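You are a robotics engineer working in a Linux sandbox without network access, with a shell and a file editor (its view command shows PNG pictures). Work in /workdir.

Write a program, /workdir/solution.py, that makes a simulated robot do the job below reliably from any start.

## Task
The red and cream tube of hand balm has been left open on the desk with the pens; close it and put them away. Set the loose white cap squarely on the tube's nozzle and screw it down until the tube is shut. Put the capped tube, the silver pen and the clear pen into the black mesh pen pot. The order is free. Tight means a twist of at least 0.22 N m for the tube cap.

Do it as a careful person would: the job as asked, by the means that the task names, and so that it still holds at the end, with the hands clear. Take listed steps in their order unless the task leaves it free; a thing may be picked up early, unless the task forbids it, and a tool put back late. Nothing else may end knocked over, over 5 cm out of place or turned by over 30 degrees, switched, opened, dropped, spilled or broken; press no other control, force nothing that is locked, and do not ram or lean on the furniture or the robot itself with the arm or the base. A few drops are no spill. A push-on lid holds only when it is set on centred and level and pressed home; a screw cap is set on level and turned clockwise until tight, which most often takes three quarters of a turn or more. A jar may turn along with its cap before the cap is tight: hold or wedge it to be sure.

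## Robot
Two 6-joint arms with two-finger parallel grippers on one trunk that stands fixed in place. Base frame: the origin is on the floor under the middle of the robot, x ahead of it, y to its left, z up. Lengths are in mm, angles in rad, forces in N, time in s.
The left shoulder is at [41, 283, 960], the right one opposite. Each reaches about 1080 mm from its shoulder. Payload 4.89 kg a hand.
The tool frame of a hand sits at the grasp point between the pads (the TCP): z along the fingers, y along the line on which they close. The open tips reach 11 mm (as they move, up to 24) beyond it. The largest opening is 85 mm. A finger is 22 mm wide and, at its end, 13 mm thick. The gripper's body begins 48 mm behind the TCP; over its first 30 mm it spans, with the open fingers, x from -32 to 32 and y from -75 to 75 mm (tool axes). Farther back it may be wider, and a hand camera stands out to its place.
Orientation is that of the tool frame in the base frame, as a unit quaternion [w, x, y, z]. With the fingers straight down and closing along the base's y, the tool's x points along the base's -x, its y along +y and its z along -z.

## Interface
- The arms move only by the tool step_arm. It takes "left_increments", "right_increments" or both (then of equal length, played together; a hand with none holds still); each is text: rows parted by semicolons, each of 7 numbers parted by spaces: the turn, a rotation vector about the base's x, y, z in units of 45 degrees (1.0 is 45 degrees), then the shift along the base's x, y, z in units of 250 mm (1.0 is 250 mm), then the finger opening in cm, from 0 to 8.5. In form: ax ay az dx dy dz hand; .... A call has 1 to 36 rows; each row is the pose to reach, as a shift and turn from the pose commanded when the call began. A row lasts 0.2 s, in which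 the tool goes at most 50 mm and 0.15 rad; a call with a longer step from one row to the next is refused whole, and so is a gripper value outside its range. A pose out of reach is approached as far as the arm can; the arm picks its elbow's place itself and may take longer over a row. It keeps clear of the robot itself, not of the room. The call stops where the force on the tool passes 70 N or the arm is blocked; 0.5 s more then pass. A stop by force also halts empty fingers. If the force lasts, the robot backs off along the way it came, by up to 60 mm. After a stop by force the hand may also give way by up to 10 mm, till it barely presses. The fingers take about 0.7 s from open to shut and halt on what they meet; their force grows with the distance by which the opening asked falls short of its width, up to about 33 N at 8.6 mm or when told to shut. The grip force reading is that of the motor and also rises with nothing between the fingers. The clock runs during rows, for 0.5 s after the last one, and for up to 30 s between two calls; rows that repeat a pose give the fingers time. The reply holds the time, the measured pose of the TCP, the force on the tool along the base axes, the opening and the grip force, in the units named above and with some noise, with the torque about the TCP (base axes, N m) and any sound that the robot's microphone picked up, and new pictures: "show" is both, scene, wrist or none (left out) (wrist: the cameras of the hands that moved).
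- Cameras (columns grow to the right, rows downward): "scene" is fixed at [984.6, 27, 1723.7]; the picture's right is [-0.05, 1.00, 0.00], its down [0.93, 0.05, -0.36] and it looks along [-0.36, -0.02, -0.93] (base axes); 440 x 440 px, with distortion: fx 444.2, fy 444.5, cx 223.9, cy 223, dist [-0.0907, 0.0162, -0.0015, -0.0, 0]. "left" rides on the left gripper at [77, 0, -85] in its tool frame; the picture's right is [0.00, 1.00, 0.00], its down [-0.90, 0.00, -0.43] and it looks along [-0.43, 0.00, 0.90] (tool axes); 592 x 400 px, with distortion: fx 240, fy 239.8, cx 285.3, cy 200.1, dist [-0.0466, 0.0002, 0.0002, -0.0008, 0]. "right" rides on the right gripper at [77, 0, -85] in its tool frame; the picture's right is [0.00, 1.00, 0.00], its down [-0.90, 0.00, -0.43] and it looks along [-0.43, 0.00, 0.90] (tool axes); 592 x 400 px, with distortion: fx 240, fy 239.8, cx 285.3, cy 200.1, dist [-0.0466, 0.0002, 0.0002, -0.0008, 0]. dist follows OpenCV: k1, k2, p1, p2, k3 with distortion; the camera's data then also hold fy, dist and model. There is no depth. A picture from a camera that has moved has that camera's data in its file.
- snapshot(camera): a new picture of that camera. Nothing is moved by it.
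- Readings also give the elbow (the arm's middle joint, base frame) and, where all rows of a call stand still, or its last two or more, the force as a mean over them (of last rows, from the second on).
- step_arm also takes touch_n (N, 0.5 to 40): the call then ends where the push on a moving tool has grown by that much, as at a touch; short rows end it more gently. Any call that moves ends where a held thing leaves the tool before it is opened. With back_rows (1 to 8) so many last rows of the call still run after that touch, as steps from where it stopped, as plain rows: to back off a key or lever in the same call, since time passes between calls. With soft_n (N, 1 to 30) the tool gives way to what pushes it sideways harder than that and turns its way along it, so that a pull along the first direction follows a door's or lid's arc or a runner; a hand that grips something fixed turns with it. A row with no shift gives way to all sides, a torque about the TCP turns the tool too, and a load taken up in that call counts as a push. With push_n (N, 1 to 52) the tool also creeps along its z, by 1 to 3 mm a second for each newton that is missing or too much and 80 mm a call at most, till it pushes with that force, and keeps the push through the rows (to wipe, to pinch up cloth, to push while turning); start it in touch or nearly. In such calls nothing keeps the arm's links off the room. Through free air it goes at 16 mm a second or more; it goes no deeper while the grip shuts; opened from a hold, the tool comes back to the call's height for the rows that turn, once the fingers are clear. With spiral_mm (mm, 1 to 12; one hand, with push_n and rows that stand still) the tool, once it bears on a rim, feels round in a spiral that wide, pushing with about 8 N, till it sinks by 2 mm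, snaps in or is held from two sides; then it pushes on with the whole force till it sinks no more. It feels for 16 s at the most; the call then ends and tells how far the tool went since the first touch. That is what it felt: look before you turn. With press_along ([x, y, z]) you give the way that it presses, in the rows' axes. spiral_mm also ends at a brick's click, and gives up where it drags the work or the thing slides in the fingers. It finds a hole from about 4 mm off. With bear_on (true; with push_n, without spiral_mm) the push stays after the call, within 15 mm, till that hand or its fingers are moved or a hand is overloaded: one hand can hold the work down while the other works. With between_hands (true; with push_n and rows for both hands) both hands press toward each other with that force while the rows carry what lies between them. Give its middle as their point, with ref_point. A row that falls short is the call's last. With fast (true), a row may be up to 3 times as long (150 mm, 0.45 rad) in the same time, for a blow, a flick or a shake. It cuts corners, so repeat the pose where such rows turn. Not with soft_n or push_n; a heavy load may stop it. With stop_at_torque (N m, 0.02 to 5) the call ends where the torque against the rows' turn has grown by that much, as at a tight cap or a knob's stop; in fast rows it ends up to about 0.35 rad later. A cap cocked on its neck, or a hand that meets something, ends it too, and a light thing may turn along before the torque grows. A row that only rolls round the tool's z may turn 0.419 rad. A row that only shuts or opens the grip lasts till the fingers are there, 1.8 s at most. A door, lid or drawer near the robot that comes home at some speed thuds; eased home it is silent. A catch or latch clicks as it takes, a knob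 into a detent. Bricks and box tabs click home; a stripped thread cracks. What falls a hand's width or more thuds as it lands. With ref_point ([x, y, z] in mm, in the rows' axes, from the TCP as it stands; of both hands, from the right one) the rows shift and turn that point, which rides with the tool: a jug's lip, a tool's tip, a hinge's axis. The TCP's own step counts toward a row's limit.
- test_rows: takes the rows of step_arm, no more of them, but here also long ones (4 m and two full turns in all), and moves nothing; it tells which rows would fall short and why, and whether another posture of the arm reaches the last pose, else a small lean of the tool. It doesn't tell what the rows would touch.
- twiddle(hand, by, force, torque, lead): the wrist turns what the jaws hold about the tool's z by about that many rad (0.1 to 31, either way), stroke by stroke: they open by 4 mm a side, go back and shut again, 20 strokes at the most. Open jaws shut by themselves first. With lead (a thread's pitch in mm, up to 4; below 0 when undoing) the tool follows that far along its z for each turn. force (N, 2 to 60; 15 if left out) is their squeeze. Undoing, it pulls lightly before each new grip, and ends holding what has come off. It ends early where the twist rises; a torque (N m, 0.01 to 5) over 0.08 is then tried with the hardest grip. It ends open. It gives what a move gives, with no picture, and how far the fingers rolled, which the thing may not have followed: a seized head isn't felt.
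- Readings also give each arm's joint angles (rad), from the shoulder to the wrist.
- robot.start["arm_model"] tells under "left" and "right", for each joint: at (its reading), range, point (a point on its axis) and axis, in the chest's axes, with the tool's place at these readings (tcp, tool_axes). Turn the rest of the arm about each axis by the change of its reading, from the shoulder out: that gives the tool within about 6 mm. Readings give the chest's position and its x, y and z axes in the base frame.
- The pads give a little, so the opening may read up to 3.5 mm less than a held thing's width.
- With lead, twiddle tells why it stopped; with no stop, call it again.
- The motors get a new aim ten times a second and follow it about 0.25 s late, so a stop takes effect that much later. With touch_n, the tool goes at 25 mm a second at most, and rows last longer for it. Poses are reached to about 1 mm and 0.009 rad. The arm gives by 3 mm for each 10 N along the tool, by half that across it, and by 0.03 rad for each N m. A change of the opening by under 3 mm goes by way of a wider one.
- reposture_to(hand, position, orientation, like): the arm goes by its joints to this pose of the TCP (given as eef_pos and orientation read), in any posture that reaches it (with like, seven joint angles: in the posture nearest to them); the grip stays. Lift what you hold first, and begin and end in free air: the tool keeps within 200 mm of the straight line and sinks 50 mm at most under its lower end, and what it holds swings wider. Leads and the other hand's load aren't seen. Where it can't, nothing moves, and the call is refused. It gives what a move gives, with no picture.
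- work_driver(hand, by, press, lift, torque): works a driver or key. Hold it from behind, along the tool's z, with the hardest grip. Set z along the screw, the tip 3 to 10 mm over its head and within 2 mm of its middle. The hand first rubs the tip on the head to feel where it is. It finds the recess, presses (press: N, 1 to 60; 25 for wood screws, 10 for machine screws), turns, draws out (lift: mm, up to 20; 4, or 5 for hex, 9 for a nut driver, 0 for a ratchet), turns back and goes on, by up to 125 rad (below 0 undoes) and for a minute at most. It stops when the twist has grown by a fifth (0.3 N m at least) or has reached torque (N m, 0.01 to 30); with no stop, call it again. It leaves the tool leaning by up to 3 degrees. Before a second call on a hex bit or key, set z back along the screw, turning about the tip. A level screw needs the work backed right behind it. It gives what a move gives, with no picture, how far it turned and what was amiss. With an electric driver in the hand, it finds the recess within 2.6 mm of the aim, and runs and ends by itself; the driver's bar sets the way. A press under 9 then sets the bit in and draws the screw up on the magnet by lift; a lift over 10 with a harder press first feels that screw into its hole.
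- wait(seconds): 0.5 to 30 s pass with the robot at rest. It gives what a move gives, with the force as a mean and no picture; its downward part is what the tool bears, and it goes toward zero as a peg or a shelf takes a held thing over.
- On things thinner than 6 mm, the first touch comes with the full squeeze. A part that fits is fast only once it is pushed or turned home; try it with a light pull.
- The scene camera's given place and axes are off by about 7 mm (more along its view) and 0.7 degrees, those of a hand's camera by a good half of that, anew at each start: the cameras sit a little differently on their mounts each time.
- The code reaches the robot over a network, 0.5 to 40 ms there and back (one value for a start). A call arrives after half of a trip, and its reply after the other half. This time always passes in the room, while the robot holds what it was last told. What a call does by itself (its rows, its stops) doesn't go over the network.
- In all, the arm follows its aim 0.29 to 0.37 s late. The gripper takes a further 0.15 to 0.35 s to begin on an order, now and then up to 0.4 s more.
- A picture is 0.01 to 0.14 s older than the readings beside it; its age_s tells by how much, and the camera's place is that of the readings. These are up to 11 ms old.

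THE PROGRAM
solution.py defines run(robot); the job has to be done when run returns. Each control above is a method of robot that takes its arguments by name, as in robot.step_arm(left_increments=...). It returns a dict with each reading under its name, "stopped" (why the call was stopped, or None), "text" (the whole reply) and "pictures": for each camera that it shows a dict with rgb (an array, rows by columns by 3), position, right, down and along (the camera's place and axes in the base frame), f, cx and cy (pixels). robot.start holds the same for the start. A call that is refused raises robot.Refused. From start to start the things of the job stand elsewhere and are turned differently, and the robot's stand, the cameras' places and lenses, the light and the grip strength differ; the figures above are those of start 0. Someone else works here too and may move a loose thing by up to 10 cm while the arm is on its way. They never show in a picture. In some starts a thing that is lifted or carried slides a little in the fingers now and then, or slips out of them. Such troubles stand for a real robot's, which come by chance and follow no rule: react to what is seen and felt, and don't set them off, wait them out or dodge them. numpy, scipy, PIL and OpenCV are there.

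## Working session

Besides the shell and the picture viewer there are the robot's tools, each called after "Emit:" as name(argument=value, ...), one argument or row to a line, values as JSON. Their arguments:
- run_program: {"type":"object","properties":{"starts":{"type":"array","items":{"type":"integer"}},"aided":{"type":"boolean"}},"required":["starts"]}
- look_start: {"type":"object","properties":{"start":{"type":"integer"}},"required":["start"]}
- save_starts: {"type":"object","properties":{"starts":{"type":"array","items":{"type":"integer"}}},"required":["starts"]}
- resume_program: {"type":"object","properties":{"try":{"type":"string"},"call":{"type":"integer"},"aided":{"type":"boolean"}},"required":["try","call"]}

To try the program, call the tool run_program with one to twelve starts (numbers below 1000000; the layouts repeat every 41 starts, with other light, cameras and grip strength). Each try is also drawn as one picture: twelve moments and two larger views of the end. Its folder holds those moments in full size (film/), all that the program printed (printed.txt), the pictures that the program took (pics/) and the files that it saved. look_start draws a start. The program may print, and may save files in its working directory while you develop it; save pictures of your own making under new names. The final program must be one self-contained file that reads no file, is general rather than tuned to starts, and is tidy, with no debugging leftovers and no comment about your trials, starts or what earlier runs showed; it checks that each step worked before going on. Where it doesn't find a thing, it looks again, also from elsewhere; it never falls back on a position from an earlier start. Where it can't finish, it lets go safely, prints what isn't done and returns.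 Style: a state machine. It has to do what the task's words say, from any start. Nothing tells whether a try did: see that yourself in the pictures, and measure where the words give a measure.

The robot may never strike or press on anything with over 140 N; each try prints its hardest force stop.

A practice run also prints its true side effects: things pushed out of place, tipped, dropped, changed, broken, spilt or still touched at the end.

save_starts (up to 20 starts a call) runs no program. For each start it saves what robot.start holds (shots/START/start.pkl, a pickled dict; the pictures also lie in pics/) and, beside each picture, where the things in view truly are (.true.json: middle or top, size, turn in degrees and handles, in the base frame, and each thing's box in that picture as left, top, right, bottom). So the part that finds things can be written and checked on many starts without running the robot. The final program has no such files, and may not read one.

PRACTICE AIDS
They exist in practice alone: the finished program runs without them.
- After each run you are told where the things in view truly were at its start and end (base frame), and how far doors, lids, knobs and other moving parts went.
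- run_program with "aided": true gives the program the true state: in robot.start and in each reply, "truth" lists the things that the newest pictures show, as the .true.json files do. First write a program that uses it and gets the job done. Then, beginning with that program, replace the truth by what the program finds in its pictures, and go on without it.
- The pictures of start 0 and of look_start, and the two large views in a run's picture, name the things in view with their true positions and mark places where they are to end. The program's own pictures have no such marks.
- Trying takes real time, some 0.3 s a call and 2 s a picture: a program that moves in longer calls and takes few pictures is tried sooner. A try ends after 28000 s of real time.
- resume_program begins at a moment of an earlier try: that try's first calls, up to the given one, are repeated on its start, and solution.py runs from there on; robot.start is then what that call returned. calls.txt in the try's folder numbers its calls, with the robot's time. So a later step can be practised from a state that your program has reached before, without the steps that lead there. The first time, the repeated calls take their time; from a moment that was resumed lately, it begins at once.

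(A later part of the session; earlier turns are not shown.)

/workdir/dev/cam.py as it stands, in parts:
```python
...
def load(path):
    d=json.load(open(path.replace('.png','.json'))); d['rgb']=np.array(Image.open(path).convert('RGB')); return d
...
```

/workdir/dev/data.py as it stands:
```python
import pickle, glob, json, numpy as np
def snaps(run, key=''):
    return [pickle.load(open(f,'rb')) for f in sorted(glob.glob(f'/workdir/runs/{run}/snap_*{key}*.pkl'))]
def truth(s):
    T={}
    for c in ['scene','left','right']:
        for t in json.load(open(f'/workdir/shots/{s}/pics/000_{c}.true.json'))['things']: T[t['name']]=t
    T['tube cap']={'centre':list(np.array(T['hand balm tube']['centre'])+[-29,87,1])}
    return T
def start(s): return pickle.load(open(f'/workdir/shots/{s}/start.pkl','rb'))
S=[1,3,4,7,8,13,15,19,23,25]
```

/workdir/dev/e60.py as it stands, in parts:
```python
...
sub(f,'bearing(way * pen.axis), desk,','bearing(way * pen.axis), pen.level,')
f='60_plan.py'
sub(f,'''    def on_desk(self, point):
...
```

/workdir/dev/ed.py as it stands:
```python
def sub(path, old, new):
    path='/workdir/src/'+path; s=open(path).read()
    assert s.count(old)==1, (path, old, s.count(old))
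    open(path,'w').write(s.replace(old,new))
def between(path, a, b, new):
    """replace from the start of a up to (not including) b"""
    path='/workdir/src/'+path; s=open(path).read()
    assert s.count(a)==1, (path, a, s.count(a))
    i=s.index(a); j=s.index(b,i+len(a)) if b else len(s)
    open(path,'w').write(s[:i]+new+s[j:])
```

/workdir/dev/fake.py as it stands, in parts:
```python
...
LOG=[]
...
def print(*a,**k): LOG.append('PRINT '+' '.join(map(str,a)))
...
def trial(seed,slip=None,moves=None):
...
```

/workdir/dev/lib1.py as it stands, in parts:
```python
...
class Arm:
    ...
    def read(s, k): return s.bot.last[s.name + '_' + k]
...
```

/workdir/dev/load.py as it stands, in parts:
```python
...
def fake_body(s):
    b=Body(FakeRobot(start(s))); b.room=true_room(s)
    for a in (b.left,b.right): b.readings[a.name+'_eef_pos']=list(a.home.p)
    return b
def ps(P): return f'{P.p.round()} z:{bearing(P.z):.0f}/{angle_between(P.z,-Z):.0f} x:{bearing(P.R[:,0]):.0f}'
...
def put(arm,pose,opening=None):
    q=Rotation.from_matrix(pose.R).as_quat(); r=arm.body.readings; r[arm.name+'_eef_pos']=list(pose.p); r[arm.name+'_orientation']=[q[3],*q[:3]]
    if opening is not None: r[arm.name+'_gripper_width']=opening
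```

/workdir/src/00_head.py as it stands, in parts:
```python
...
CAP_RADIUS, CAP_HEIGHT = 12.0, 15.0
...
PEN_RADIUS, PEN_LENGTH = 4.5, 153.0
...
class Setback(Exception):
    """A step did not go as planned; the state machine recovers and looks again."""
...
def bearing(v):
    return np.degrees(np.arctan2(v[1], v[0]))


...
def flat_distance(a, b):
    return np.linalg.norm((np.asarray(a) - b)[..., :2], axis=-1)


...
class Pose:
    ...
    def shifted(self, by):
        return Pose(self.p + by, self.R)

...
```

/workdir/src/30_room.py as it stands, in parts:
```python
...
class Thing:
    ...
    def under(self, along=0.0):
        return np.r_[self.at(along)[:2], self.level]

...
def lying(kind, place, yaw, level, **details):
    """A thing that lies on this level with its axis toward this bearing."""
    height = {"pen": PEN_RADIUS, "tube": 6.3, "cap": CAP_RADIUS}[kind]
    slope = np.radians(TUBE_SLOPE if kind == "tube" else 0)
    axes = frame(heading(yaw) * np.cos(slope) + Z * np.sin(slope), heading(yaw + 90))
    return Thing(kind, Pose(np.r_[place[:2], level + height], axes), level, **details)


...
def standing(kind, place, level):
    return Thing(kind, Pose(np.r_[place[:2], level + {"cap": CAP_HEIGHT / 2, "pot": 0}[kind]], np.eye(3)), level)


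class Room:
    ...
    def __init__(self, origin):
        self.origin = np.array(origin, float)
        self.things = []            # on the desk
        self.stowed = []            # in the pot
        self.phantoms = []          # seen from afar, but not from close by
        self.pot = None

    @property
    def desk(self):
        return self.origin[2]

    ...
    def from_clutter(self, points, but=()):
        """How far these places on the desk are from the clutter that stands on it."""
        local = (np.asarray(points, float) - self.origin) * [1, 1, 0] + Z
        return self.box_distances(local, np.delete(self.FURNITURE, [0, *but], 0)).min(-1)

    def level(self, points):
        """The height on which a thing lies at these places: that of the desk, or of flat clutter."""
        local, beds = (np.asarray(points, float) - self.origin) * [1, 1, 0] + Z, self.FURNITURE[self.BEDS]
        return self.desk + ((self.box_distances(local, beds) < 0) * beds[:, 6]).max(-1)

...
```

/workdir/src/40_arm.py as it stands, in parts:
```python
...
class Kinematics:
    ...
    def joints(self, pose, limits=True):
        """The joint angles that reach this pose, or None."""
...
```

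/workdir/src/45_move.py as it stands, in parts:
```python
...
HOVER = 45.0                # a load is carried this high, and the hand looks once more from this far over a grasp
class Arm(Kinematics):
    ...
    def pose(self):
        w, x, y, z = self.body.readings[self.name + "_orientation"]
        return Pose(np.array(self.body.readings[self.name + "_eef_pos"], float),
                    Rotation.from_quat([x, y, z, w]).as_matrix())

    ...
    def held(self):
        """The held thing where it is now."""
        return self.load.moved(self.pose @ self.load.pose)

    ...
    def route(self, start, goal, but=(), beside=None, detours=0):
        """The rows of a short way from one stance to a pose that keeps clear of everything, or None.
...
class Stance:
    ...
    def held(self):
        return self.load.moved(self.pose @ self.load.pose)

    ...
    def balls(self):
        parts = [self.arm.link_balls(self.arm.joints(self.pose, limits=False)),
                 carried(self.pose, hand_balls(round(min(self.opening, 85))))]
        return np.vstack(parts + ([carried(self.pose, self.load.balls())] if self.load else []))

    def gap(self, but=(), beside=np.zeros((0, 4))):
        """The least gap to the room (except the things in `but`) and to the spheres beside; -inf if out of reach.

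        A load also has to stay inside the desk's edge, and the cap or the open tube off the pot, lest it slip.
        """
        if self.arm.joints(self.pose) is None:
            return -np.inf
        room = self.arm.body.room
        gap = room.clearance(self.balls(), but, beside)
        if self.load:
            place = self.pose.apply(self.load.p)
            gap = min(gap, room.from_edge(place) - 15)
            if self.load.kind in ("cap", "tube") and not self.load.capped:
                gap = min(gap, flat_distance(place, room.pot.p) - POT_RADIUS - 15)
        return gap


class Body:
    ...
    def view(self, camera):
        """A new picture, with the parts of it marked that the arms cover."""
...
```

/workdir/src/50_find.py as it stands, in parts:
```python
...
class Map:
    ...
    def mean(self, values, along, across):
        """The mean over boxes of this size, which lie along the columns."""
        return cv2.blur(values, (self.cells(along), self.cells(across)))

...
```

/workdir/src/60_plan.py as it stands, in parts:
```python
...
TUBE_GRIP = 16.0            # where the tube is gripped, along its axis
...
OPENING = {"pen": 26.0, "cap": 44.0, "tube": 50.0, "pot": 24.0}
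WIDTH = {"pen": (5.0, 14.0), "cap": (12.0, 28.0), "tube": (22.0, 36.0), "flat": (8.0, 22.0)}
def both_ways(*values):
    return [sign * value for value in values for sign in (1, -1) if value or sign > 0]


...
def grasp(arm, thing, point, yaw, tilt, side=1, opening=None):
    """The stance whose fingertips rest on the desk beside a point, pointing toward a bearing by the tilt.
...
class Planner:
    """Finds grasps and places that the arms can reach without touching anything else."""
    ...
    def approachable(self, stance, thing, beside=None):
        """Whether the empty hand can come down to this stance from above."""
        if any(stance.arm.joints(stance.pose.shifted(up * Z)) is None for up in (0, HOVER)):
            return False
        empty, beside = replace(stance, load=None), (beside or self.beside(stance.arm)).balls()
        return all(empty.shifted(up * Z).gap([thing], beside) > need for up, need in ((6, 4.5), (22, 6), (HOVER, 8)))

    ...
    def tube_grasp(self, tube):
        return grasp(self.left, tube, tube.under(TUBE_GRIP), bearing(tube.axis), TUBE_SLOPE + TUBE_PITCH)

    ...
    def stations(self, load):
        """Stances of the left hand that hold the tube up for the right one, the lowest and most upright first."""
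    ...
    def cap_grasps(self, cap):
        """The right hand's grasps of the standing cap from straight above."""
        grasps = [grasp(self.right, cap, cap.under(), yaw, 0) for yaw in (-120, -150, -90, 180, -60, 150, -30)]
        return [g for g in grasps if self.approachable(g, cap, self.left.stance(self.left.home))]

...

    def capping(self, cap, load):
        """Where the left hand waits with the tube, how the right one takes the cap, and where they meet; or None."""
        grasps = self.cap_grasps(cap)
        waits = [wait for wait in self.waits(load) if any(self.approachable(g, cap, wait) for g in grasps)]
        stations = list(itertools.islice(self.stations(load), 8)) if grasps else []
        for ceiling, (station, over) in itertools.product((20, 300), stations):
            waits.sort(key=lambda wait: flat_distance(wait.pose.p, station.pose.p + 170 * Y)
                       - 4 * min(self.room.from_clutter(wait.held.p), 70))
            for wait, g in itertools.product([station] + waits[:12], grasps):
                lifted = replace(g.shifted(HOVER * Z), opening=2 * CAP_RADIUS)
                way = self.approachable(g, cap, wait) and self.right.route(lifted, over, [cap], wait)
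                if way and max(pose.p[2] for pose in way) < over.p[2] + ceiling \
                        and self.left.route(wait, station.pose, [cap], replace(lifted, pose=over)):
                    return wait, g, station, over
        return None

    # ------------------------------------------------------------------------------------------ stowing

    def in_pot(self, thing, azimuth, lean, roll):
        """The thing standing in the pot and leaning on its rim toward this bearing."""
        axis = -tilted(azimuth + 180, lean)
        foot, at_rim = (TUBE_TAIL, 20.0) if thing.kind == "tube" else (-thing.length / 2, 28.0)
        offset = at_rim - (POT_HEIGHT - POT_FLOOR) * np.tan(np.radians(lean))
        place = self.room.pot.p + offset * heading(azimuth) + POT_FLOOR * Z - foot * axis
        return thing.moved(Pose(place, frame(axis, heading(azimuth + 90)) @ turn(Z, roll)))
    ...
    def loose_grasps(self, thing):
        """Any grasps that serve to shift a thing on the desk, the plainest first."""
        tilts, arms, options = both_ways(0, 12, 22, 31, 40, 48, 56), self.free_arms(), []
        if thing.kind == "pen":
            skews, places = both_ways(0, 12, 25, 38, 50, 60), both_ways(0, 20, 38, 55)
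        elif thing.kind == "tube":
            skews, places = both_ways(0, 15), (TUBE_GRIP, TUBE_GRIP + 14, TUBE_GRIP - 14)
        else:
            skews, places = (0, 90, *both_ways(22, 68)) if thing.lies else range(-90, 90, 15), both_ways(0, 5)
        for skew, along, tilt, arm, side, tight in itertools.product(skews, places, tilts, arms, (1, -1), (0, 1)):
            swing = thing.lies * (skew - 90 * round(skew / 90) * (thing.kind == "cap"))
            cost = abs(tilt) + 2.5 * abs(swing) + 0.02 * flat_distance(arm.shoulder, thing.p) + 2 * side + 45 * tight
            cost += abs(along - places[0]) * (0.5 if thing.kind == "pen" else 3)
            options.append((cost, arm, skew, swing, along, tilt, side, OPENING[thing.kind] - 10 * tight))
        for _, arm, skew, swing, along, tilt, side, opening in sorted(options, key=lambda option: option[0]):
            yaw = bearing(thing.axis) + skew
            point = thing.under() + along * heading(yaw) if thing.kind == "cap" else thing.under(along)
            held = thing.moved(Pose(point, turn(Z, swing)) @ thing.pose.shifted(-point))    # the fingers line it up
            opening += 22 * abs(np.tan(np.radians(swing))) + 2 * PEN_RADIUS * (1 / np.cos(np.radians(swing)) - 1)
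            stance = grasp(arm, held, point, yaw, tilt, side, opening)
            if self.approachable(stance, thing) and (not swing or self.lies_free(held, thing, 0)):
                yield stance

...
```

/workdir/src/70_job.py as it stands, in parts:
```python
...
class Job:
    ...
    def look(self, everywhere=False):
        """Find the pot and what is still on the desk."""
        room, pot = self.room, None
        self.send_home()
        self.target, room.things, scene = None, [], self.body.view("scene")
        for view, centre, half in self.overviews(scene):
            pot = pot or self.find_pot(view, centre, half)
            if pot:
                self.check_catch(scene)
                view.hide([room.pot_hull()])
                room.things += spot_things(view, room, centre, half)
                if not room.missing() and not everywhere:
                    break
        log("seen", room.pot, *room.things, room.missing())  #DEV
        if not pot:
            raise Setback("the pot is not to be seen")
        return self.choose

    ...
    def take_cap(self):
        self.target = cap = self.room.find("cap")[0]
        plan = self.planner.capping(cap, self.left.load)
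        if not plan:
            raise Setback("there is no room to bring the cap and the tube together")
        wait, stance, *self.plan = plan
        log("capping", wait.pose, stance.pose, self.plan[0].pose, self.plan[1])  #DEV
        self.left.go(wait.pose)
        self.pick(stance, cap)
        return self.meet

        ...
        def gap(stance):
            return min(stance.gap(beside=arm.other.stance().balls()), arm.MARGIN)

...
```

Emit:
run_program(
  starts=[86,89,95,97,101,105],
  aided=false,
)

```text
start 86: the program ran to its end; ended at 940 s after 467 calls; force stops 0; side effects: none; picture: runs/033_start86/film.png
truly, at the start (base frame, mm): hand balm tube middle [849.0, 43.0, 759.0], turned -1.0 degrees; pen pot middle [921.0, -220.0, 802.0], turned 49.0 degrees; silver pen middle [927.0, -100.0, 758.0], turned 24.0 degrees; clear pen middle [969.0, 30.0, 758.0], turned -89.0 degrees; tube cap middle [820.0, 130.0, 760.0], turned -90.0 degrees
truly, at the end (base frame, mm): hand balm tube middle [1019.0, -103.0, 759.0], turned 25.0 degrees; pen pot middle [921.0, -220.0, 802.0], turned 49.0 degrees; silver pen middle [934.0, -197.0, 832.0], turned -118.0 degrees; clear pen middle [914.0, -246.0, 830.0], turned -100.0 degrees
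truly, parts that move: volume knob turns from 0 (shut) to 270 (open) degrees: 0 at the start, 0 to 0 on the way, 0 at the end; mic gain knob turns from 0 (shut) to 270 (open) degrees: 0 at the start, 0 to 0 on the way, 0 at the end; monitor screen turns from 0 (shut) to 16 (open) degrees: -0 at the start, -0 to -0 on the way, -0 at the end; laptop second ctrl key slides from 0 (shut) to 1 (open) mm: -0 at the start, -0 to -0 on the way, -0 at the end; line gain knob turns from 0 (shut) to 270 (open) degrees: 0 at the start, 0 to 0 on the way, 0 at the end; laptop fn key slides from 0 (shut) to 1 (open) mm: -0 at the start, -0 to -0 on the way, -0 at the end; laptop second shift key slides from 0 (shut) to 1 (open) mm: -0 at the start, -0 to -0 on the way, -0 at the end; laptop second alt key slides from 0 (shut) to 1 (open) mm: -0 at the start, -0 to -0 on the way, -0 at the end
Setback: the right hand was stopped: stopped in row 16 (right hand): the held thing left the tool; the commanded pose is now the measured one.
Setback: the tube can't be reached.
Setback: the right hand was stopped: stopped in row 12 (right hand): the held thing left the tool; the commanded pose is now the measured one.
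Setback: the left hand was stopped: stopped in row 9 (left hand): the held thing left the tool; the commanded pose is now the measured one.
Setback: the left hand was stopped: stopped in row 19 (left hand): the held thing left the tool; the commanded pose is now the measured one.
Setback: the pot is no longer where it was.
Setback: the tube can't be reached.
Setback: the tube can't be reached.
Not done: the tube is not in the pot.

start 89: the program ran to its end; ended at 475 s after 227 calls; force stops 0; side effects: none; picture: runs/033_start89/film.png
truly, at the start (base frame, mm): hand balm tube middle [799.0, 143.0, 759.0], turned -1.0 degrees; pen pot middle [756.0, -42.0, 802.0], turned -102.0 degrees; silver pen middle [957.0, 48.0, 758.0], turned -24.0 degrees; clear pen middle [894.0, 223.0, 758.0], turned -119.0 degrees
truly, at the end (base frame, mm): hand balm tube middle [785.0, -48.0, 799.0], turned 79.0 degrees; pen pot middle [769.0, -44.0, 802.0], turned -98.0 degrees; silver pen middle [786.0, -25.0, 824.0], turned 33.0 degrees; clear pen middle [772.0, -54.0, 821.0], turned -51.0 degrees
truly, parts that move: volume knob turns from 0 (shut) to 270 (open) degrees: 0 at the start, 0 to 0 on the way, 0 at the end; mic gain knob turns from 0 (shut) to 270 (open) degrees: 0 at the start, 0 to 0 on the way, 0 at the end; line gain knob turns from 0 (shut) to 270 (open) degrees: 0 at the start, 0 to 0 on the way, 0 at the end; monitor screen turns from 0 (shut) to 16 (open) degrees: -0 at the start, -0 to -0 on the way, -0 at the end; bench side speaker power button slides from 0 (shut) to 2 (open) mm: -0 at the start, -0 to -0 on the way, -0 at the end; mouse click button slides from 0 (shut) to 1 (open) mm: -0 at the start, -0 to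 -0 on the way, -0 at the end; monitor dimmer button slides from 0 (shut) to 2 (open) mm: -0 at the start, -0 to -0 on the way, -0 at the end; monitor brighter button slides from 0 (shut) to 2 (open) mm: -0 at the start, -0 to -0 on the way, -0 at the end
Done: the shut tube and both pens are in the pot.

start 95: the program ran to its end; ended at 526 s after 263 calls; force stops 0; side effects: none; picture: runs/033_start95/film.png
truly, at the start (base frame, mm): hand balm tube middle [849.0, 93.0, 759.0], turned -1.0 degrees; pen pot middle [793.0, -150.0, 802.0], turned -136.0 degrees; silver pen middle [908.0, -121.0, 758.0], turned -101.0 degrees; clear pen middle [1023.0, -40.0, 758.0], turned -134.0 degrees
truly, at the end (base frame, mm): hand balm tube middle [815.0, -154.0, 799.0], turned 81.0 degrees; pen pot middle [797.0, -151.0, 802.0], turned -133.0 degrees; silver pen middle [791.0, -127.0, 824.0], turned 104.0 degrees; clear pen middle [807.0, -176.0, 830.0], turned -60.0 degrees; tube cap middle [821.0, -155.0, 852.0], turned 1.0 degrees
truly, parts that move: volume knob turns from 0 (shut) to 270 (open) degrees: 0 at the start, 0 to 0 on the way, 0 at the end; mic gain knob turns from 0 (shut) to 270 (open) degrees: 0 at the start, 0 to 0 on the way, 0 at the end; monitor screen turns from 0 (shut) to 16 (open) degrees: -0 at the start, -0 to -0 on the way, -0 at the end; line gain knob turns from 0 (shut) to 270 (open) degrees: 0 at the start, 0 to 0 on the way, 0 at the end; mouse click button slides from 0 (shut) to 1 (open) mm: -0 at the start, -0 to -0 on the way, -0 at the end; laptop second ctrl key slides from 0 (shut) to 1 (open) mm: -0 at the start, -0 to -0 on the way, -0 at the end; laptop fn key slides from 0 (shut) to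 1 (open) mm: -0 at the start, -0 to -0 on the way, -0 at the end; clear pen button slides from 0 (shut) to 4 (open) mm: -0 at the start, -0 to -0 on the way, -0 at the end
Setback: the right fingers missed the pen.
Done: the shut tube and both pens are in the pot.

start 97: the program ran to its end; ended at 368 s after 175 calls; force stops 0; side effects: none; picture: runs/033_start97/film.png
truly, at the start (base frame, mm): hand balm tube middle [799.0, 43.0, 759.0], turned -1.0 degrees; pen pot middle [690.0, -49.0, 802.0], turned -39.0 degrees; silver pen middle [866.0, -57.0, 758.0], turned -102.0 degrees; clear pen middle [925.0, 38.0, 758.0], turned 90.0 degrees; tube cap middle [770.0, 130.0, 760.0], turned -90.0 degrees
truly, at the end (base frame, mm): hand balm tube middle [718.0, -50.0, 799.0], turned 103.0 degrees; pen pot middle [699.0, -47.0, 802.0], turned -34.0 degrees; silver pen middle [703.0, -61.0, 817.0], turned -16.0 degrees; clear pen middle [715.0, -26.0, 830.0], turned 44.0 degrees; tube cap middle [724.0, -49.0, 853.0], turned 51.0 degrees; clear pen button middle [728.0, -13.0, 906.0], slid to -0.0 (shut 0.0, open 4.0); laptop sys key middle [729.0, 536.0, 766.0], slid to -0.0 (shut 0.0, open 1.0); laptop ctrl key middle [712.0, 555.0, 766.0], slid to -0.0 (shut 0.0, open 1.0)
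truly, parts that move: volume knob turns from 0 (shut) to 270 (open) degrees: 0 at the start, 0 to 0 on the way, 0 at the end; mic gain knob turns from 0 (shut) to 270 (open) degrees: 0 at the start, 0 to 0 on the way, 0 at the end; monitor screen turns from 0 (shut) to 16 (open) degrees: -0 at the start, -0 to -0 on the way, -0 at the end; laptop second ctrl key slides from 0 (shut) to 1 (open) mm: -0 at the start, -0 to -0 on the way, -0 at the end; line gain knob turns from 0 (shut) to 270 (open) degrees: 0 at the start, 0 to 0 on the way, 0 at the end; laptop fn key slides from 0 (shut) to 1 (open) mm: -0 at the start, -0 to -0 on the way, -0 at the end; laptop second shift key slides from 0 (shut) to 1 (open) mm: -0 at the start, -0 to -0 on the way, -0 at the end; laptop second alt key slides from 0 (shut) to 1 (open) mm: -0 at the start, -0 to -0 on the way, -0 at the end
Done: the shut tube and both pens are in the pot.

start 101: the program ran to its end; ended at 670 s after 322 calls; force stops 0; side effects: none; picture: runs/033_start101/film.png
truly, at the start (base frame, mm): hand balm tube middle [899.0, 143.0, 759.0], turned -1.0 degrees; pen pot middle [869.0, -37.0, 802.0], turned 168.0 degrees; silver pen middle [1009.0, -43.0, 758.0], turned 11.0 degrees; clear pen middle [1009.0, 87.0, 758.0], turned -15.0 degrees; tube cap middle [870.0, 230.0, 760.0], turned -90.0 degrees
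truly, at the end (base frame, mm): hand balm tube middle [865.0, -49.0, 799.0], turned 160.0 degrees; pen pot middle [869.0, -37.0, 802.0], turned 168.0 degrees; silver pen middle [858.0, -14.0, 825.0], turned 119.0 degrees; clear pen middle [884.0, -15.0, 831.0], turned 58.0 degrees
truly, parts that move: volume knob turns from 0 (shut) to 270 (open) degrees: 0 at the start, 0 to 0 on the way, 0 at the end; mic gain knob turns from 0 (shut) to 270 (open) degrees: 0 at the start, 0 to 0 on the way, 0 at the end; line gain knob turns from 0 (shut) to 270 (open) degrees: 0 at the start, 0 to 0 on the way, 0 at the end; monitor screen turns from 0 (shut) to 16 (open) degrees: -0 at the start, -0 to -0 on the way, -0 at the end; bench side speaker power button slides from 0 (shut) to 2 (open) mm: -0 at the start, -0 to -0 on the way, -0 at the end; mouse click button slides from 0 (shut) to 1 (open) mm: -0 at the start, -0 to -0 on the way, -0 at the end; monitor dimmer button slides from 0 (shut) to 2 (open) mm: -0 at the start, -0 to -0 on the way, -0 at the end; monitor brighter button slides from 0 (shut) to 2 (open) mm: -0 at the start, -0 to -0 on the way, -0 at the end
Setback: the right hand was stopped: stopped in row 11 (right hand): the held thing left the tool; the commanded pose is now the measured one.
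Setback: the pen is no longer where it was.
Done: the shut tube and both pens are in the pot.

start 105: the program ran to its end; ended at 481 s after 238 calls; force stops 0; side effects: none; picture: runs/033_start105/film.png
truly, at the start (base frame, mm): hand balm tube middle [849.0, 143.0, 759.0], turned -1.0 degrees; pen pot middle [885.0, -134.0, 802.0], turned 63.0 degrees; silver pen middle [921.0, -40.0, 758.0], turned -175.0 degrees; clear pen middle [891.0, 13.0, 758.0], turned -170.0 degrees
truly, at the end (base frame, mm): pen pot middle [885.0, -134.0, 802.0], turned 63.0 degrees; silver pen middle [881.0, -159.0, 824.0], turned -100.0 degrees; clear pen middle [909.0, -146.0, 830.0], turned -24.0 degrees
truly, parts that move: volume knob turns from 0 (shut) to 270 (open) degrees: 0 at the start, 0 to 0 on the way, 0 at the end; mic gain knob turns from 0 (shut) to 270 (open) degrees: 0 at the start, 0 to 0 on the way, 0 at the end; line gain knob turns from 0 (shut) to 270 (open) degrees: 0 at the start, 0 to 0 on the way, 0 at the end; monitor screen turns from 0 (shut) to 16 (open) degrees: -0 at the start, -0 to -0 on the way, -0 at the end; mouse click button slides from 0 (shut) to 1 (open) mm: -0 at the start, -0 to -0 on the way, -0 at the end; clear pen button slides from 0 (shut) to 4 (open) mm: -0 at the start, -0 to -0 on the way, -0 at the end; silver pen button slides from 0 (shut) to 4 (open) mm: -0 at the start, -0 to -0 on the way, -0 at the end; monitor brighter button slides from 0 (shut) to 2 (open) mm: -0 at the start, -0 to -0 on the way, -0 at the end
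Done: the shut tube and both pens are in the pot.
```

View /workdir/runs/033_start86/film.png

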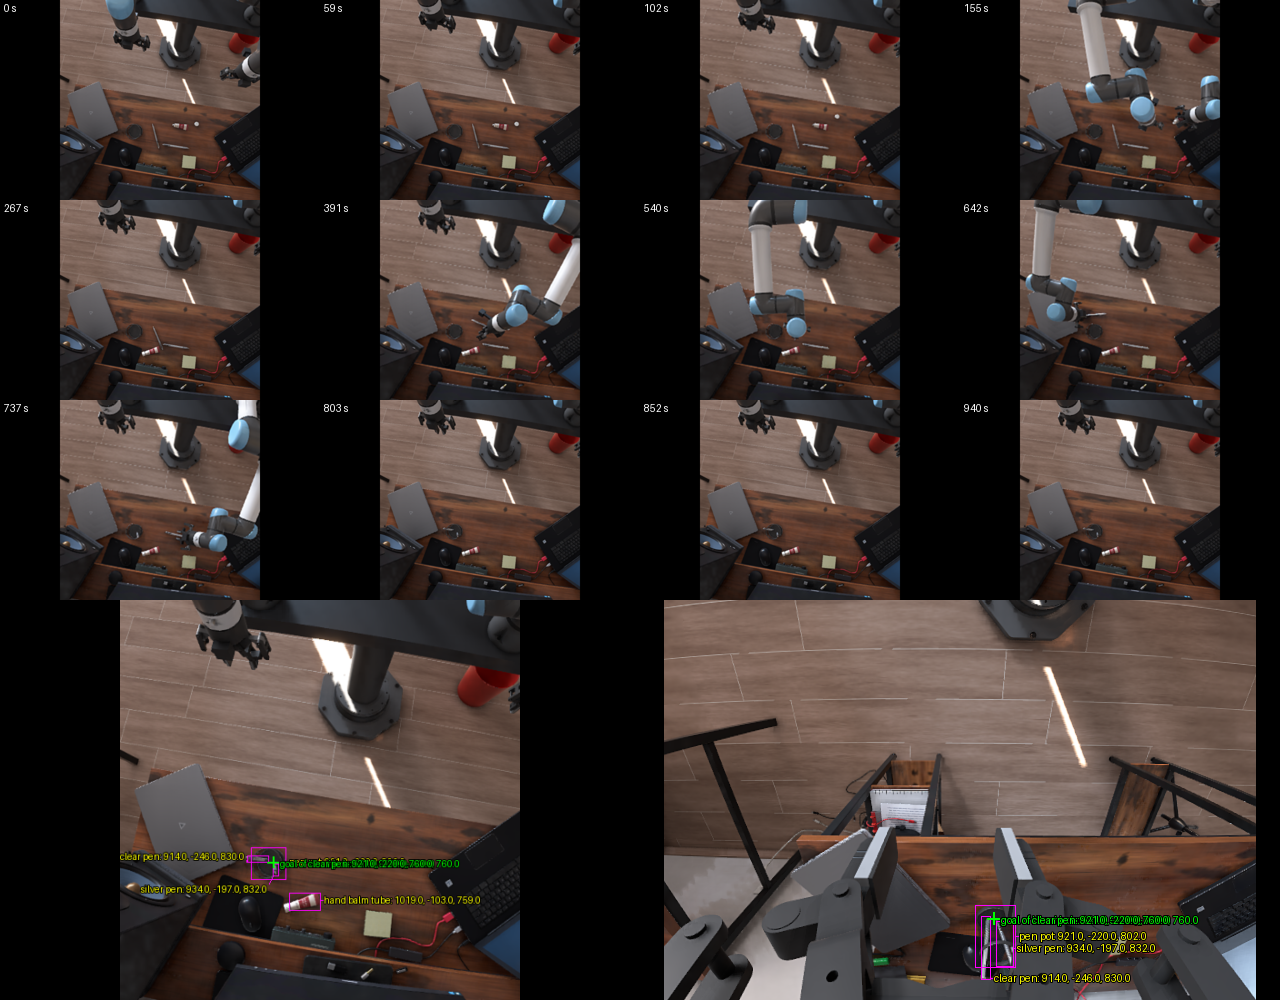

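```bash
cat /tmp/fake_a.log | cut -c1-220; ls /workdir/runs/033_start86/pics | tail -5
```

```text
90 ok   8s calls 107 slips 0 hits 0 nudges 0 shifts 3 pot 49 {} 
93 ok   6s calls 111 slips 0 hits 0 nudges 0 shifts 3 pot 0 {'a close look shows no pen where on': 1} 
96 ok   4s calls 95 slips 0 hits 0 nudges 0 shifts 2 pot 0 {} 
99 ok   5s calls 108 slips 0 hits 0 nudges 0 shifts 3 pot 0 {} 
102 ok   4s calls 96 slips 0 hits 0 nudges 0 shifts 2 pot 0 {} 
105 ok   3s calls 68 slips 0 hits 0 nudges 0 shifts 0 pot 0 {} 
108 ok   4s calls 95 slips 0 hits 0 nudges 0 shifts 2 pot 0 {} 
111 ok   5s calls 110 slips 0 hits 0 nudges 0 shifts 3 pot 47 {} 
114 ok   10s calls 96 slips 0 hits 0 nudges 0 shifts 2 pot 26 {} 
117 ok   8s calls 95 slips 0 hits 0 nudges 0 shifts 2 pot 0 {} 
120 ok   5s calls 104 slips 1 hits 0 nudges 0 shifts 2 pot 55 {} 
123 ok   5s calls 98 slips 0 hits 0 nudges 0 shifts 2 pot 0 {'a close look shows no pen where on': 1} 
126 ok   5s calls 135 slips 2 hits 0 nudges 0 shifts 3 pot 0 {} 
129 ok   8s calls 120 slips 2 hits 0 nudges 0 shifts 4 pot 42 {'the pen is no longer where it was.': 1} 
132 ok   4s calls 93 slips 1 hits 0 nudges 0 shifts 2 pot 33 {} 
135 ok   3s calls 68 slips 0 hits 0 nudges 0 shifts 0 pot 0 {} 
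138 ok   6s calls 118 slips 2 hits 0 nudges 0 shifts 4 pot 32 {'the pen is no longer where it was.': 1} 
141 ok   12s calls 171 slips 5 hits 0 nudges 0 shifts 7 pot 0 {'the pen is no longer where it was.': 1} 
502_right.png
506_left.json
506_left.png
508_left.json
508_left.png
```

```bash
cd /workdir/dev; pkill -f fake.py; tail -12 /tmp/fake_a.log | cut -c1-200; tail -30 /tmp/fake_144.txt 2>/dev/null | cut -c1-200; cat > t65.py <<'E'
from load import *
b=fake_body(4); r=b.room; P=Planner(b); print(r.origin,r.pot.p)
tube=lying('tube',[1019,-103],-65,r.desk,capped=True); r.things=[tube]
for skew in both_ways(0,15,30,45):
  for arm in (b.left,b.right):
    out=[]
    for tilt in both_ways(0,12,22,31,40,48,56):
      for side in (1,-1):
        yaw=bearing(tube.axis)+skew; pt=tube.under(TUBE_GRIP)
        op=min(85,OPENING['tube']+22*abs(np.tan(np.radians(skew)))+28*(1/np.cos(np.radians(skew))-1))
        st=grasp(arm,tube,pt,yaw,tilt,side,op)
        if all(arm.joints(st.pose.shifted(u*Z)) is not None for u in (0,HOVER)):
            e=replace(st,load=None); out.append((tilt,side,[round(e.shifted(u*Z).gap([tube])) for u in (6,22,45)]))
    print(skew,arm.name,out)
E
python3 t65.py
```

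```text
108 ok   4s calls 95 slips 0 hits 0 nudges 0 shifts 2 pot 0 {} 
111 ok   5s calls 110 slips 0 hits 0 nudges 0 shifts 3 pot 47 {} 
114 ok   10s calls 96 slips 0 hits 0 nudges 0 shifts 2 pot 26 {} 
117 ok   8s calls 95 slips 0 hits 0 nudges 0 shifts 2 pot 0 {} 
120 ok   5s calls 104 slips 1 hits 0 nudges 0 shifts 2 pot 55 {} 
123 ok   5s calls 98 slips 0 hits 0 nudges 0 shifts 2 pot 0 {'a close look shows no pen where on': 1} 
126 ok   5s calls 135 slips 2 hits 0 nudges 0 shifts 3 pot 0 {} 
129 ok   8s calls 120 slips 2 hits 0 nudges 0 shifts 4 pot 42 {'the pen is no longer where it was.': 1} 
132 ok   4s calls 93 slips 1 hits 0 nudges 0 shifts 2 pot 33 {} 
135 ok   3s calls 68 slips 0 hits 0 nudges 0 shifts 0 pot 0 {} 
138 ok   6s calls 118 slips 2 hits 0 nudges 0 shifts 4 pot 32 {'the pen is no longer where it was.': 1} 
141 ok   12s calls 171 slips 5 hits 0 nudges 0 shifts 7 pot 0 {'the pen is no longer where it was.': 1} 
[ 700.  -100.   752.5] [ 921.  -220.   752.5]
0 left []
0 right []
15 left []
15 right []
-15 left []
-15 right []
30 left []
30 right []
-30 left []
-30 right []
45 left []
45 right [(31, 1, [6, 15, 15]), (31, -1, [6, 15, 15]), (40, 1, [6, 13, 13]), (40, -1, [5, 13, 13]), (48, 1, [6, 13, 13]), (48, -1, [-11, 5, 13]), (56, 1, [6, 13, 13]), (56, -1, [-27, -11, 12])]
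-45 left []
-45 right [(-48, 1, [-20, -11, -2]), (-48, -1, [-20, -11, -2]), (-56, 1, [-27, -23, -11]), (-56, -1, [-26, -23, -11])]
```

```bash
cd /workdir/dev; python3 - <<'E'
from ed import *
sub('60_plan.py', "skews, places = both_ways(0, 15), (TUBE_GRIP, TUBE_GRIP + 14, TUBE_GRIP - 14)", "skews, places = both_ways(0, 15, 28, 40, 50), (TUBE_GRIP, TUBE_GRIP + 14, TUBE_GRIP - 14)")
sub('60_plan.py', """            opening += 22 * abs(np.tan(np.radians(swing))) + 2 * PEN_RADIUS * (1 / np.cos(np.radians(swing)) - 1)
            stance = grasp(arm, held, point, yaw, tilt, side, opening)
""", """            slant = np.radians(abs(swing))
            opening += 22 * np.tan(slant) + np.mean(WIDTH[thing.kind]) * (1 / np.cos(slant) - 1)
            stance = grasp(arm, held, point, yaw, tilt, side, min(opening, 85))
""")
E
cat > t66.py <<'E'
from load import *
kind=sys.argv[1]; ox=float(sys.argv[2]); oy=float(sys.argv[3])
b=fake_body(4); r=b.room; r.origin=np.array([ox,oy,752.5]); r.pot=standing('pot',[ox+60,-700],r.desk); P=Planner(b)
ys=range(-300,401,70)
print(kind,ox,oy,'y',list(ys))
for x in (200,250,280,310,340,370):
    row=[]
    for y in ys:
        ok=n=0
        for yaw in (range(0,360,60) if kind=='tube' else range(0,180,30) if kind!='stand' else [0]):
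            p=r.origin+[x,y,0]; lv=r.level(p)
            th=standing('cap',p,lv) if kind=='stand' else lying(kind,p,yaw+15,lv,length=153*(kind=='pen'),capped=kind=='tube')
            bl=th.balls()
            if (r.from_clutter(bl[:,:3],r.BEDS)-bl[:,3]).min()<0: continue
            r.things=[th]; n+=1; ok+=any(P.loose_grasps(th))
        row.append(f'{ok}/{n}')
    print(x,' '.join(row),flush=True)
E
export OMP_NUM_THREADS=1; (timeout 500 python3 t66.py tube 750 -50 > /tmp/m1.txt &); timeout 200 python3 fake.py 144; timeout 200 python3 t66.py stand 750 -50;  cat /tmp/m1.txt
```

```text
stand 750.0 -50.0 y [-300, -230, -160, -90, -20, 50, 120, 190, 260, 330, 400]
200 1/1 1/1 1/1 1/1 1/1 1/1 1/1 1/1 1/1 1/1 0/0
250 1/1 1/1 1/1 1/1 1/1 1/1 1/1 1/1 1/1 1/1 0/0
280 0/1 1/1 1/1 1/1 1/1 1/1 1/1 1/1 1/1 1/1 0/0
310 0/1 1/1 0/0 1/1 1/1 1/1 1/1 0/0 0/0 1/1 0/0
340 0/1 0/1 0/0 1/1 1/1 0/1 1/1 0/0 0/0 1/1 0/0
370 0/1 0/1 0/0 0/1 0/1 0/1 0/1 0/0 0/0 0/0 0/0
tube 750.0 -50.0 y [-300, -230, -160, -90, -20, 50, 120, 190, 260, 330, 400]
200 6/6 2/6 6/6 6/6 6/6 6/6 6/6 6/6 6/6 1/2 0/0
250 4/6 1/6 6/6 6/6 6/6 6/6 6/6 6/6 6/6 5/5 0/0
280 0/6 1/6 1/4 2/6 6/6 6/6 6/6 1/3 2/2 5/5 0/0
310 0/6 1/3 0/0 2/5 6/6 5/6 4/6 0/0 0/0 5/5 0/0
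340 0/6 0/2 0/0 1/1 1/5 2/5 2/6 0/0 0/0 0/1 0/0
370 0/6 0/2 0/0 0/0 0/1 0/1 0/4 0/0 0/0 0/0 0/0
```

```bash
cd /workdir/dev; export OMP_NUM_THREADS=1; sed -n 1,44p fake.py; cat > t67.py <<'E'
import faulthandler,sys,signal
sys.argv=['fake.py']+sys.argv[1:]
src=open('fake.py').read().split("if __name__==")[0]
exec(compile(src,'fake.py','exec'))
def h(*a):
    builtins.print('\n'.join(l[:170] for l in LOG[-14:])); traceback.print_stack(a[1],limit=9); import os; os._exit(0)
signal.signal(signal.SIGALRM,h); signal.alarm(60)
trial(int(ARG[0]))
E
python3 -u t67.py 144
```

```text
# kinematic stand-in for the simulator: tests the state machine's logic with ideal sight
import sys; ARG=sys.argv[1:]
exec(open('/workdir/dev/load.py').read())
import io, traceback
LOG=[]
def _f(a):
    if isinstance(a,Thing): return f"<{a.kind}{'+' if a.capped else ''} {a.p[:2].round()} {bearing(a.axis):.0f}/{angle_between(a.axis,Z):.0f}>"
    if isinstance(a,Pose): return '('+ps(a)+')'
    return str(a)
def log(*a): LOG.append(' '.join(map(_f,a)))
def print(*a,**k): LOG.append('PRINT '+' '.join(map(str,a)))
import builtins
true_of=truth
def truth(b): return ''
class W: pass
class DV:
    def __init__(s): s.pose=Pose(np.zeros(3),np.eye(3))
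    def hide(s,*a,**k): pass
def free_spot(th):
    r=W.room; b=th.balls(); o=np.vstack([t.balls() for t in r.things]+[np.zeros((1,4))])
    return min((r.from_clutter(b[:,:3],[3])-b[:,3]).min(),(r.from_edge(b)-8).min(),(r.pot_distance(b[:,:3])-b[:,3]).min(),(cdist(b[:,:2],o[:,:2])-b[:,3:]-o[:,3]).min()+2)>0
def land(th,sd,syaw,tumble=False):
    for k in range(400):
        p=th.p+W.rng.normal(0,sd+0.3*k,3); yaw=(bearing(th.axis) if th.lies or not sd else W.rng.uniform(0,360))+W.rng.normal(0,syaw+.2*k)
        if th.kind=='cap':
            m=W.rng.choice(3,p=[.5,.35,.15]) if tumble else (1 if th.lies else 0 if th.upright else 2)
            n=standing('cap',p,W.room.desk) if m==0 else lying('cap',p,yaw,W.room.desk) if m==1 else (lambda c:c.moved(c.pose.nudged([0,0,0,180,0,0])))(standing('cap',p,W.room.desk))
        else: n=lying(th.kind,p,yaw,W.room.desk,length=th.length,capped=th.capped)
        if free_spot(n): break
    W.room.things.append(n); return n
def drop(arm,slip):
    l=W.held.pop(arm.name); th=l.moved(arm.pose@l.pose); th.capped=th.kind=='tube' and W.capped
    if any(o.kind==th.kind for o in W.held.values()): return
    if th.kind=='pot': W.room.update(W.room.pot,standing('pot',th.p,W.room.desk)); return
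    if (th.capped or th.kind=='pen') and th.upright and flat_distance(th.at(TUBE_TAIL if th.capped else -th.length/2),W.room.pot.p)<40: W.room.stowed.append(th.moved(th.pose.shifted((W.room.desk+2-th.balls()[:,2].min())*Z))); return
    h=min((th.p[2]-W.room.desk)/100,1.5)
    n=land(th,(25 if th.kind=='cap' else 15)*h,25*h,True) if slip else land(th,0,0)
    if slip: log('   SLIP',n)
def someone():
    r=W.room; c=r.things+[r.pot]*(not any(l.kind=='pot' for l in W.held.values()))
    if not c: return
    th=c[W.rng.integers(len(c))]
    for k in range(100):
        d=heading(W.rng.uniform(0,360))*W.rng.uniform(25,100 if th.kind!='pot' else 60)
   SLIP <tube [870. 129.] 131/82>
PRINT Setback: the left hand was stopped: the held thing left the tool.
STATE recover
STATE look
seen <pot [853. -20.] 0/0> <pen [970. -47.] 90/90> <cap [ 800. -100.] 0/0> <pen [1027.  -93.] 101/90> <tube [870. 129.] 131/82> []
STATE choose
STATE inspect_cap
cap <cap [ 800. -100.] 0/0> <cap [ 800. -100.] 0/0> [] 
STATE reach_tube
STATE take_tube
again <tube [870. 129.] 131/82> <tube [870. 129.] 131/82>
touch [ 0.   0.  -0.6]
grip 28
STATE take_cap  File "/workdir/src/70_job.py", line 26, in run
    state = state()
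  File "/workdir/src/70_job.py", line 326, in take_cap
    plan = self.planner.capping(cap, self.left.load)
  File "/workdir/src/60_plan.py", line 149, in capping
    way = self.approachable(g, cap, wait) and self.right.route(lifted, over, [cap], wait)
  File "/workdir/src/45_move.py", line 104, in route
    or best(ways_out(start.pose), [[]] if start.load else [[], [self.home]], ways_out(goal))
  File "/workdir/src/45_move.py", line 76, in ways_out
    return [[]] + [way for way in ways if min(map(gap, way)) > self.MARGIN / 2]
  File "/workdir/src/45_move.py", line 63, in gap
    return replace(start, pose=pose).gap(but, beside)
  File "/workdir/src/45_move.py", line 210, in gap
    gap = room.clearance(self.balls(), but, beside)
  File "/workdir/src/30_room.py", line 196, in clearance
    gaps = np.minimum(gaps, (cdist(points, near[:, :3]) - near[:, 3]).min(1))
    return cdist_fn(XA, XB, out=out, **kwargs)
```

```bash
cd /workdir/dev; export OMP_NUM_THREADS=1; cat > t68.py <<'E'
from load import *
b=fake_body(24); r=b.room; P=Planner(b); print(r.origin,r.pot.p)
tube=lying('tube',[870,129],131,r.desk); cap=standing('cap',[800,-100],r.desk)
r.things=[cap,lying('pen',[970,-47],90,r.desk,length=150),lying('pen',[1027,-93],101,r.desk,length=160)]
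st=P.tube_grasp(tube); put(b.left,st.pose.shifted(45*Z),28); b.left.load=st.load
gs=P.cap_grasps(cap); S=list(itertools.islice(P.stations(st.load),8)); home=b.left.stance(b.left.home)
print([round(bearing(g.pose.R[:,0])) for g in gs])
for s,over in S:
    t=time.time(); out=[]
    for g in gs:
        l=replace(g.shifted(HOVER*Z),opening=24); w=b.right.route(l,over,[cap],home); out.append(w and round(max(p.p[2] for p in w)-over.p[2]))
    e=replace(l,pose=over)
    print(ps(s.pose),ps(over),out,f'{time.time()-t:.1f}', round(e.gap([cap])), e.held.p)
E
timeout 500 python3 t68.py
```

```text
[750.  -50.  752.5] [853.  -20.  752.5]
[-120, -150, -90]
[890. 100. 838.] z:-98/70 x:-98 [881.  34. 940.] z:82/26 x:172 [None, None, None] 0.1 12 [881.62  40.41 926.58]
[870. 100. 838.] z:-98/75 x:-98 [862.  43. 945.] z:82/21 x:172 [None, None, None] 0.1 14 [862.74  48.32 931.49]
[870. 200. 838.] z:-107/65 x:-107 [848. 128. 933.] z:73/31 x:163 [None, None, None] 0.3 75 [850.2  135.24 921.  ]
[850. 150. 838.] z:-107/75 x:-107 [833.  95. 945.] z:73/21 x:163 [None, None, None] 0.3 66 [834.74 100.09 931.49]
[870. 150. 838.] z:-107/65 x:-107 [848.  78. 933.] z:73/31 x:163 [None, None, None] 0.3 50 [850.2   85.24 921.  ]
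[850. 100. 838.] z:-98/80 x:-98 [843.  53. 950.] z:82/16 x:172 [None, None, None] 0.2 22 [843.9   56.63 935.68]
[910.  50. 858.] z:-98/70 x:-98 [901. -16. 960.] z:82/26 x:172 [None, None, None] 0.0 -5 [901.62  -9.59 946.58]
[850. 200. 838.] z:-107/70 x:-107 [831. 136. 940.] z:73/26 x:163 [None, None, None] 0.4 67 [832.4  142.45 926.58]
```

```bash
cd /workdir/dev; python3 - <<'E'
from ed import *
between('60_plan.py', "    def capping(self, cap, load):", "    # ------------------------------------------------------------------------------------------ stowing", '''    def capping(self, cap, load):
        """Where the left hand waits with the tube, how the right one takes the cap, and where they meet; or None."""
        grasps = self.cap_grasps(cap)
        lifts = [replace(g.shifted(HOVER * Z), opening=2 * CAP_RADIUS) for g in grasps]
        waits = [wait for wait in self.waits(load) if any(self.approachable(g, cap, wait) for g in grasps)]
        stations = list(itertools.islice(self.stations(load), 8)) if grasps else []
        for ceiling, (station, over) in itertools.product((20, 300), stations):
            if not any(self.right.route(lifted, over, [cap], self.left.stance(self.left.home)) for lifted in lifts):
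                continue
            waits.sort(key=lambda wait: flat_distance(wait.pose.p, station.pose.p + 170 * Y)
                       - 4 * min(self.room.from_clutter(wait.held.p), 70))
            for wait, (g, lifted) in itertools.product([station] + waits[:12], zip(grasps, lifts)):
                way = self.approachable(g, cap, wait) and self.right.route(lifted, over, [cap], wait)
                if way and max(pose.p[2] for pose in way) < over.p[2] + ceiling \\
                        and self.left.route(wait, station.pose, [cap], replace(lifted, pose=over)):
                    return wait, g, station, over
        return None

''')
sub('45_move.py', """            if self.load.kind in ("cap", "tube") and not self.load.capped:""", """            if room.wary and self.load.kind in ("cap", "tube") and not self.load.capped:""")
sub('30_room.py', """        self.pot = None

    @property
    def desk""", """        self.pot = None
        self.wary = True            # the cap and the open tube are carried round the pot, not over it

    @property
    def desk""")
sub('70_job.py', """        if not plan:
            raise Setback("there is no room to bring the cap and the tube together")
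""", """        if not plan and self.room.wary:
            self.room.wary = False
            return self.take_cap
        if not plan:
            raise Setback("there is no room to bring the cap and the tube together")
""")
sub('70_job.py', """        self.target, room.things, scene = None, [], self.body.view("scene")
""", """        self.target, room.things, room.wary, scene = None, [], True, self.body.view("scene")
""")
E
export OMP_NUM_THREADS=1; (timeout 570 python3 fake.py 144:180:2 > /tmp/fake_a.log 2>&1 &); timeout 570 python3 fake.py 145:180:2 > /tmp/fake_b.log 2>&1; cat /tmp/fake_a.log /tmp/fake_b.log | cut -c1-250
```

```text
144 ok   27s calls 212 slips 6 hits 0 nudges 0 shifts 7 pot 0 {} 
146 ok   10s calls 93 slips 0 hits 0 nudges 0 shifts 2 pot 0 {} 
148 ok   13s calls 173 slips 3 hits 0 nudges 0 shifts 6 pot 0 {} 
150 ok   11s calls 199 slips 8 hits 0 nudges 0 shifts 3 pot 0 {} 
152 ok   15s calls 285 slips 12 hits 0 nudges 0 shifts 11 pot 0 {} 
154 ok   31s calls 197 slips 8 hits 0 nudges 2 shifts 9 pot 10 {} 
156 ok   8s calls 148 slips 7 hits 0 nudges 0 shifts 7 pot 0 {} 
158 ok   24s calls 394 slips 19 hits 0 nudges 0 shifts 17 pot 34 {} 
160 ok   19s calls 190 slips 7 hits 0 nudges 1 shifts 7 pot 30 {} 
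162 ok   5s calls 101 slips 2 hits 0 nudges 0 shifts 2 pot 0 {} 
164 ok   10s calls 183 slips 7 hits 0 nudges 0 shifts 5 pot 35 {} 
166 ok   10s calls 165 slips 8 hits 0 nudges 0 shifts 6 pot 0 {} 
168 ok   17s calls 302 slips 11 hits 0 nudges 0 shifts 16 pot 0 {} 
170 ok   6s calls 124 slips 2 hits 0 nudges 0 shifts 4 pot 28 {} 
172 ok   6s calls 133 slips 3 hits 0 nudges 0 shifts 3 pot 0 {} 
174 ok   11s calls 112 slips 2 hits 0 nudges 0 shifts 2 pot 0 {} 
176 ok   10s calls 134 slips 4 hits 0 nudges 0 shifts 5 pot 0 {} 
178 ok   6s calls 103 slips 1 hits 0 nudges 0 shifts 3 pot 0 {} 
145 ok   22s calls 134 slips 2 hits 0 nudges 1 shifts 4 pot 0 {} 
147 ok   17s calls 187 slips 6 hits 10 nudges 0 shifts 5 pot 32 {} 
149 ok   6s calls 98 slips 2 hits 0 nudges 0 shifts 3 pot 0 {} 
151 ok   16s calls 325 slips 18 hits 0 nudges 0 shifts 11 pot 0 {} 
153 ok   6s calls 106 slips 3 hits 0 nudges 0 shifts 2 pot 0 {} 
155 ok   16s calls 331 slips 20 hits 0 nudges 0 shifts 7 pot 0 {} 
157 ok   11s calls 285 slips 12 hits 0 nudges 0 shifts 13 pot 0 {} 
159 ok   7s calls 118 slips 3 hits 0 nudges 0 shifts 3 pot 32 {} 
161 ok   10s calls 193 slips 8 hits 1 nudges 0 shifts 9 pot 0 {} 
163 ok   10s calls 209 slips 10 hits 0 nudges 0 shifts 10 pot 0 {} 
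165 ok   17s calls 340 slips 20 hits 0 nudges 0 shifts 12 pot 0 {'a close look shows no cap where on': 1} 
167 ok   4s calls 95 slips 0 hits 0 nudges 0 shifts 2 pot 0 {} 
169 ok   16s calls 201 slips 9 hits 0 nudges 0 shifts 13 pot 0 {'a close look shows no cap where on': 1} 
171 ok   17s calls 318 slips 15 hits 0 nudges 0 shifts 14 pot 39 {} 
173 ok   21s calls 339 slips 14 hits 0 nudges 0 shifts 9 pot 0 {} 
175 ok   32s calls 220 slips 7 hits 0 nudges 1 shifts 6 pot 70 {} PRINT Not done: the pot is not back in its place.
177 ok   6s calls 157 slips 6 hits 0 nudges 0 shifts 3 pot 0 {} 
179 ok   9s calls 173 slips 8 hits 0 nudges 0 shifts 5 pot 0 {} 
```

```bash
cd /workdir/dev; grep -n -B6 -A1 -m2 HIT /tmp/fake_147.txt | cut -c1-200; echo; grep -n -B5 -m1 HIT /tmp/fake_161.txt | cut -c1-200; echo; grep -n -E -B3 -A3 "nudge|SOMEONE" /tmp/fake_175.txt | cut -c1-200; tail -4 /tmp/fake_175.txt | cut -c1-200
```

```text
13-seen <pot [ 812. -113.] 0/0> <pen [1025.  -47.] 122/90> <pen [986. 157.] 107/90> <cap [825.  75.] 0/0> <tube [904. 203.] -78/82> []
14-cap <cap [825.  75.] 0/0> <cap [825.  75.] 0/0> [] 
15-   SOMEONE <pot [ 812. -113.] 0/0> <pot [818. -53.] 0/0>
16-capping ([907. 192. 823.] z:-50/14 x:-50) ([825.  75. 774.] z:-180/0 x:-120) ([910.  50. 838.] z:-98/70 x:-98) ([900. -18. 938.] z:82/26 x:172)
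17-   SLIP <tube [911.  37.] 73/82>
18-PRINT Setback: the left hand was stopped: the held thing left the tool.
19:   HIT -8 right ([881. -10. 829.] z:87/2 x:-96)
20:   HIT -12 right ([880. -10. 822.] z:0/0 x:-90)
21-   HIT -12 right ([880. -10. 822.] z:0/0 x:-90)

46-PRINT Setback: the left hand was stopped: the held thing left the tool.
47-seen <pot [792. -50.] 0/0> <tube [878. 137.] -42/82> <cap [924.  -7.] -96/90> []
48-cap <cap [924.  -7.] -96/90> <cap [924.  -7.] -96/90> [] 
49-shift right ([922. -21. 777.] z:84/35 x:-96) ([816.  84. 775.] z:-45/55 x:-45)
50-   SOMEONE <pot [792. -50.] 0/0> <pot [836. -35.] 0/0>
51:   HIT -4 right ([922. -21. 846.] z:84/35 x:-96)

6-capping ([867. 242. 823.] z:-50/14 x:-50) ([825.  75. 774.] z:-180/0 x:-120) ([890. 100. 838.] z:-98/70 x:-98) ([880.  32. 938.] z:82/26 x:172)
7-   SLIP <tube [888. 109.] -103/82>
8-PRINT Setback: the left hand was stopped: the held thing left the tool.
9:   SOMEONE <pot [916. -81.] 0/0> <pot [915. -44.] 0/0>
10-seen <pot [915. -44.] 0/0> <pen [1038.  -44.] 38/90> <pen [1010.  142.] 100/90> <cap [825.  75.] 0/0> <tube [888. 109.] -103/82> []
11-cap <cap [825.  75.] 0/0> <cap [825.  75.] 0/0> [] 
12-capping ([867. 242. 823.] z:-50/14 x:-50) ([825.  75. 774.] z:-180/0 x:-120) ([890. 100. 838.] z:-98/70 x:-98) ([880.  32. 938.] z:82/26 x:172)
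--
29-stow left ([931. -48. 894.] z:-62/54 x:125) 110.0
30-seen <pot [915. -44.] 0/0> <pen [1050.  -35.] 38/90> <tube [880. 260.] -60/82> <cap [826.  74.] 0/0> []
31-pen <pen [1043.  -40.] -142/90> 0
32:nudge left ([908.  -5. 854.] z:0/15 x:0) [-25.41  27.4    0.  ]
33-pinch 5
34-seen <pot [889. -16.] 0/0> <pen [1036.  -46.] 38/90> <tube [880. 260.] -60/82> <cap [826.  74.] 0/0> []
35-pen <pen [1043.  -40.] -142/90> 0
seen <pot [889. -16.] 0/0> []
seen <pot [889. -16.] 0/0> []
seen <pot [889. -16.] 0/0> []
PRINT Not done: the pot is not back in its place.
```

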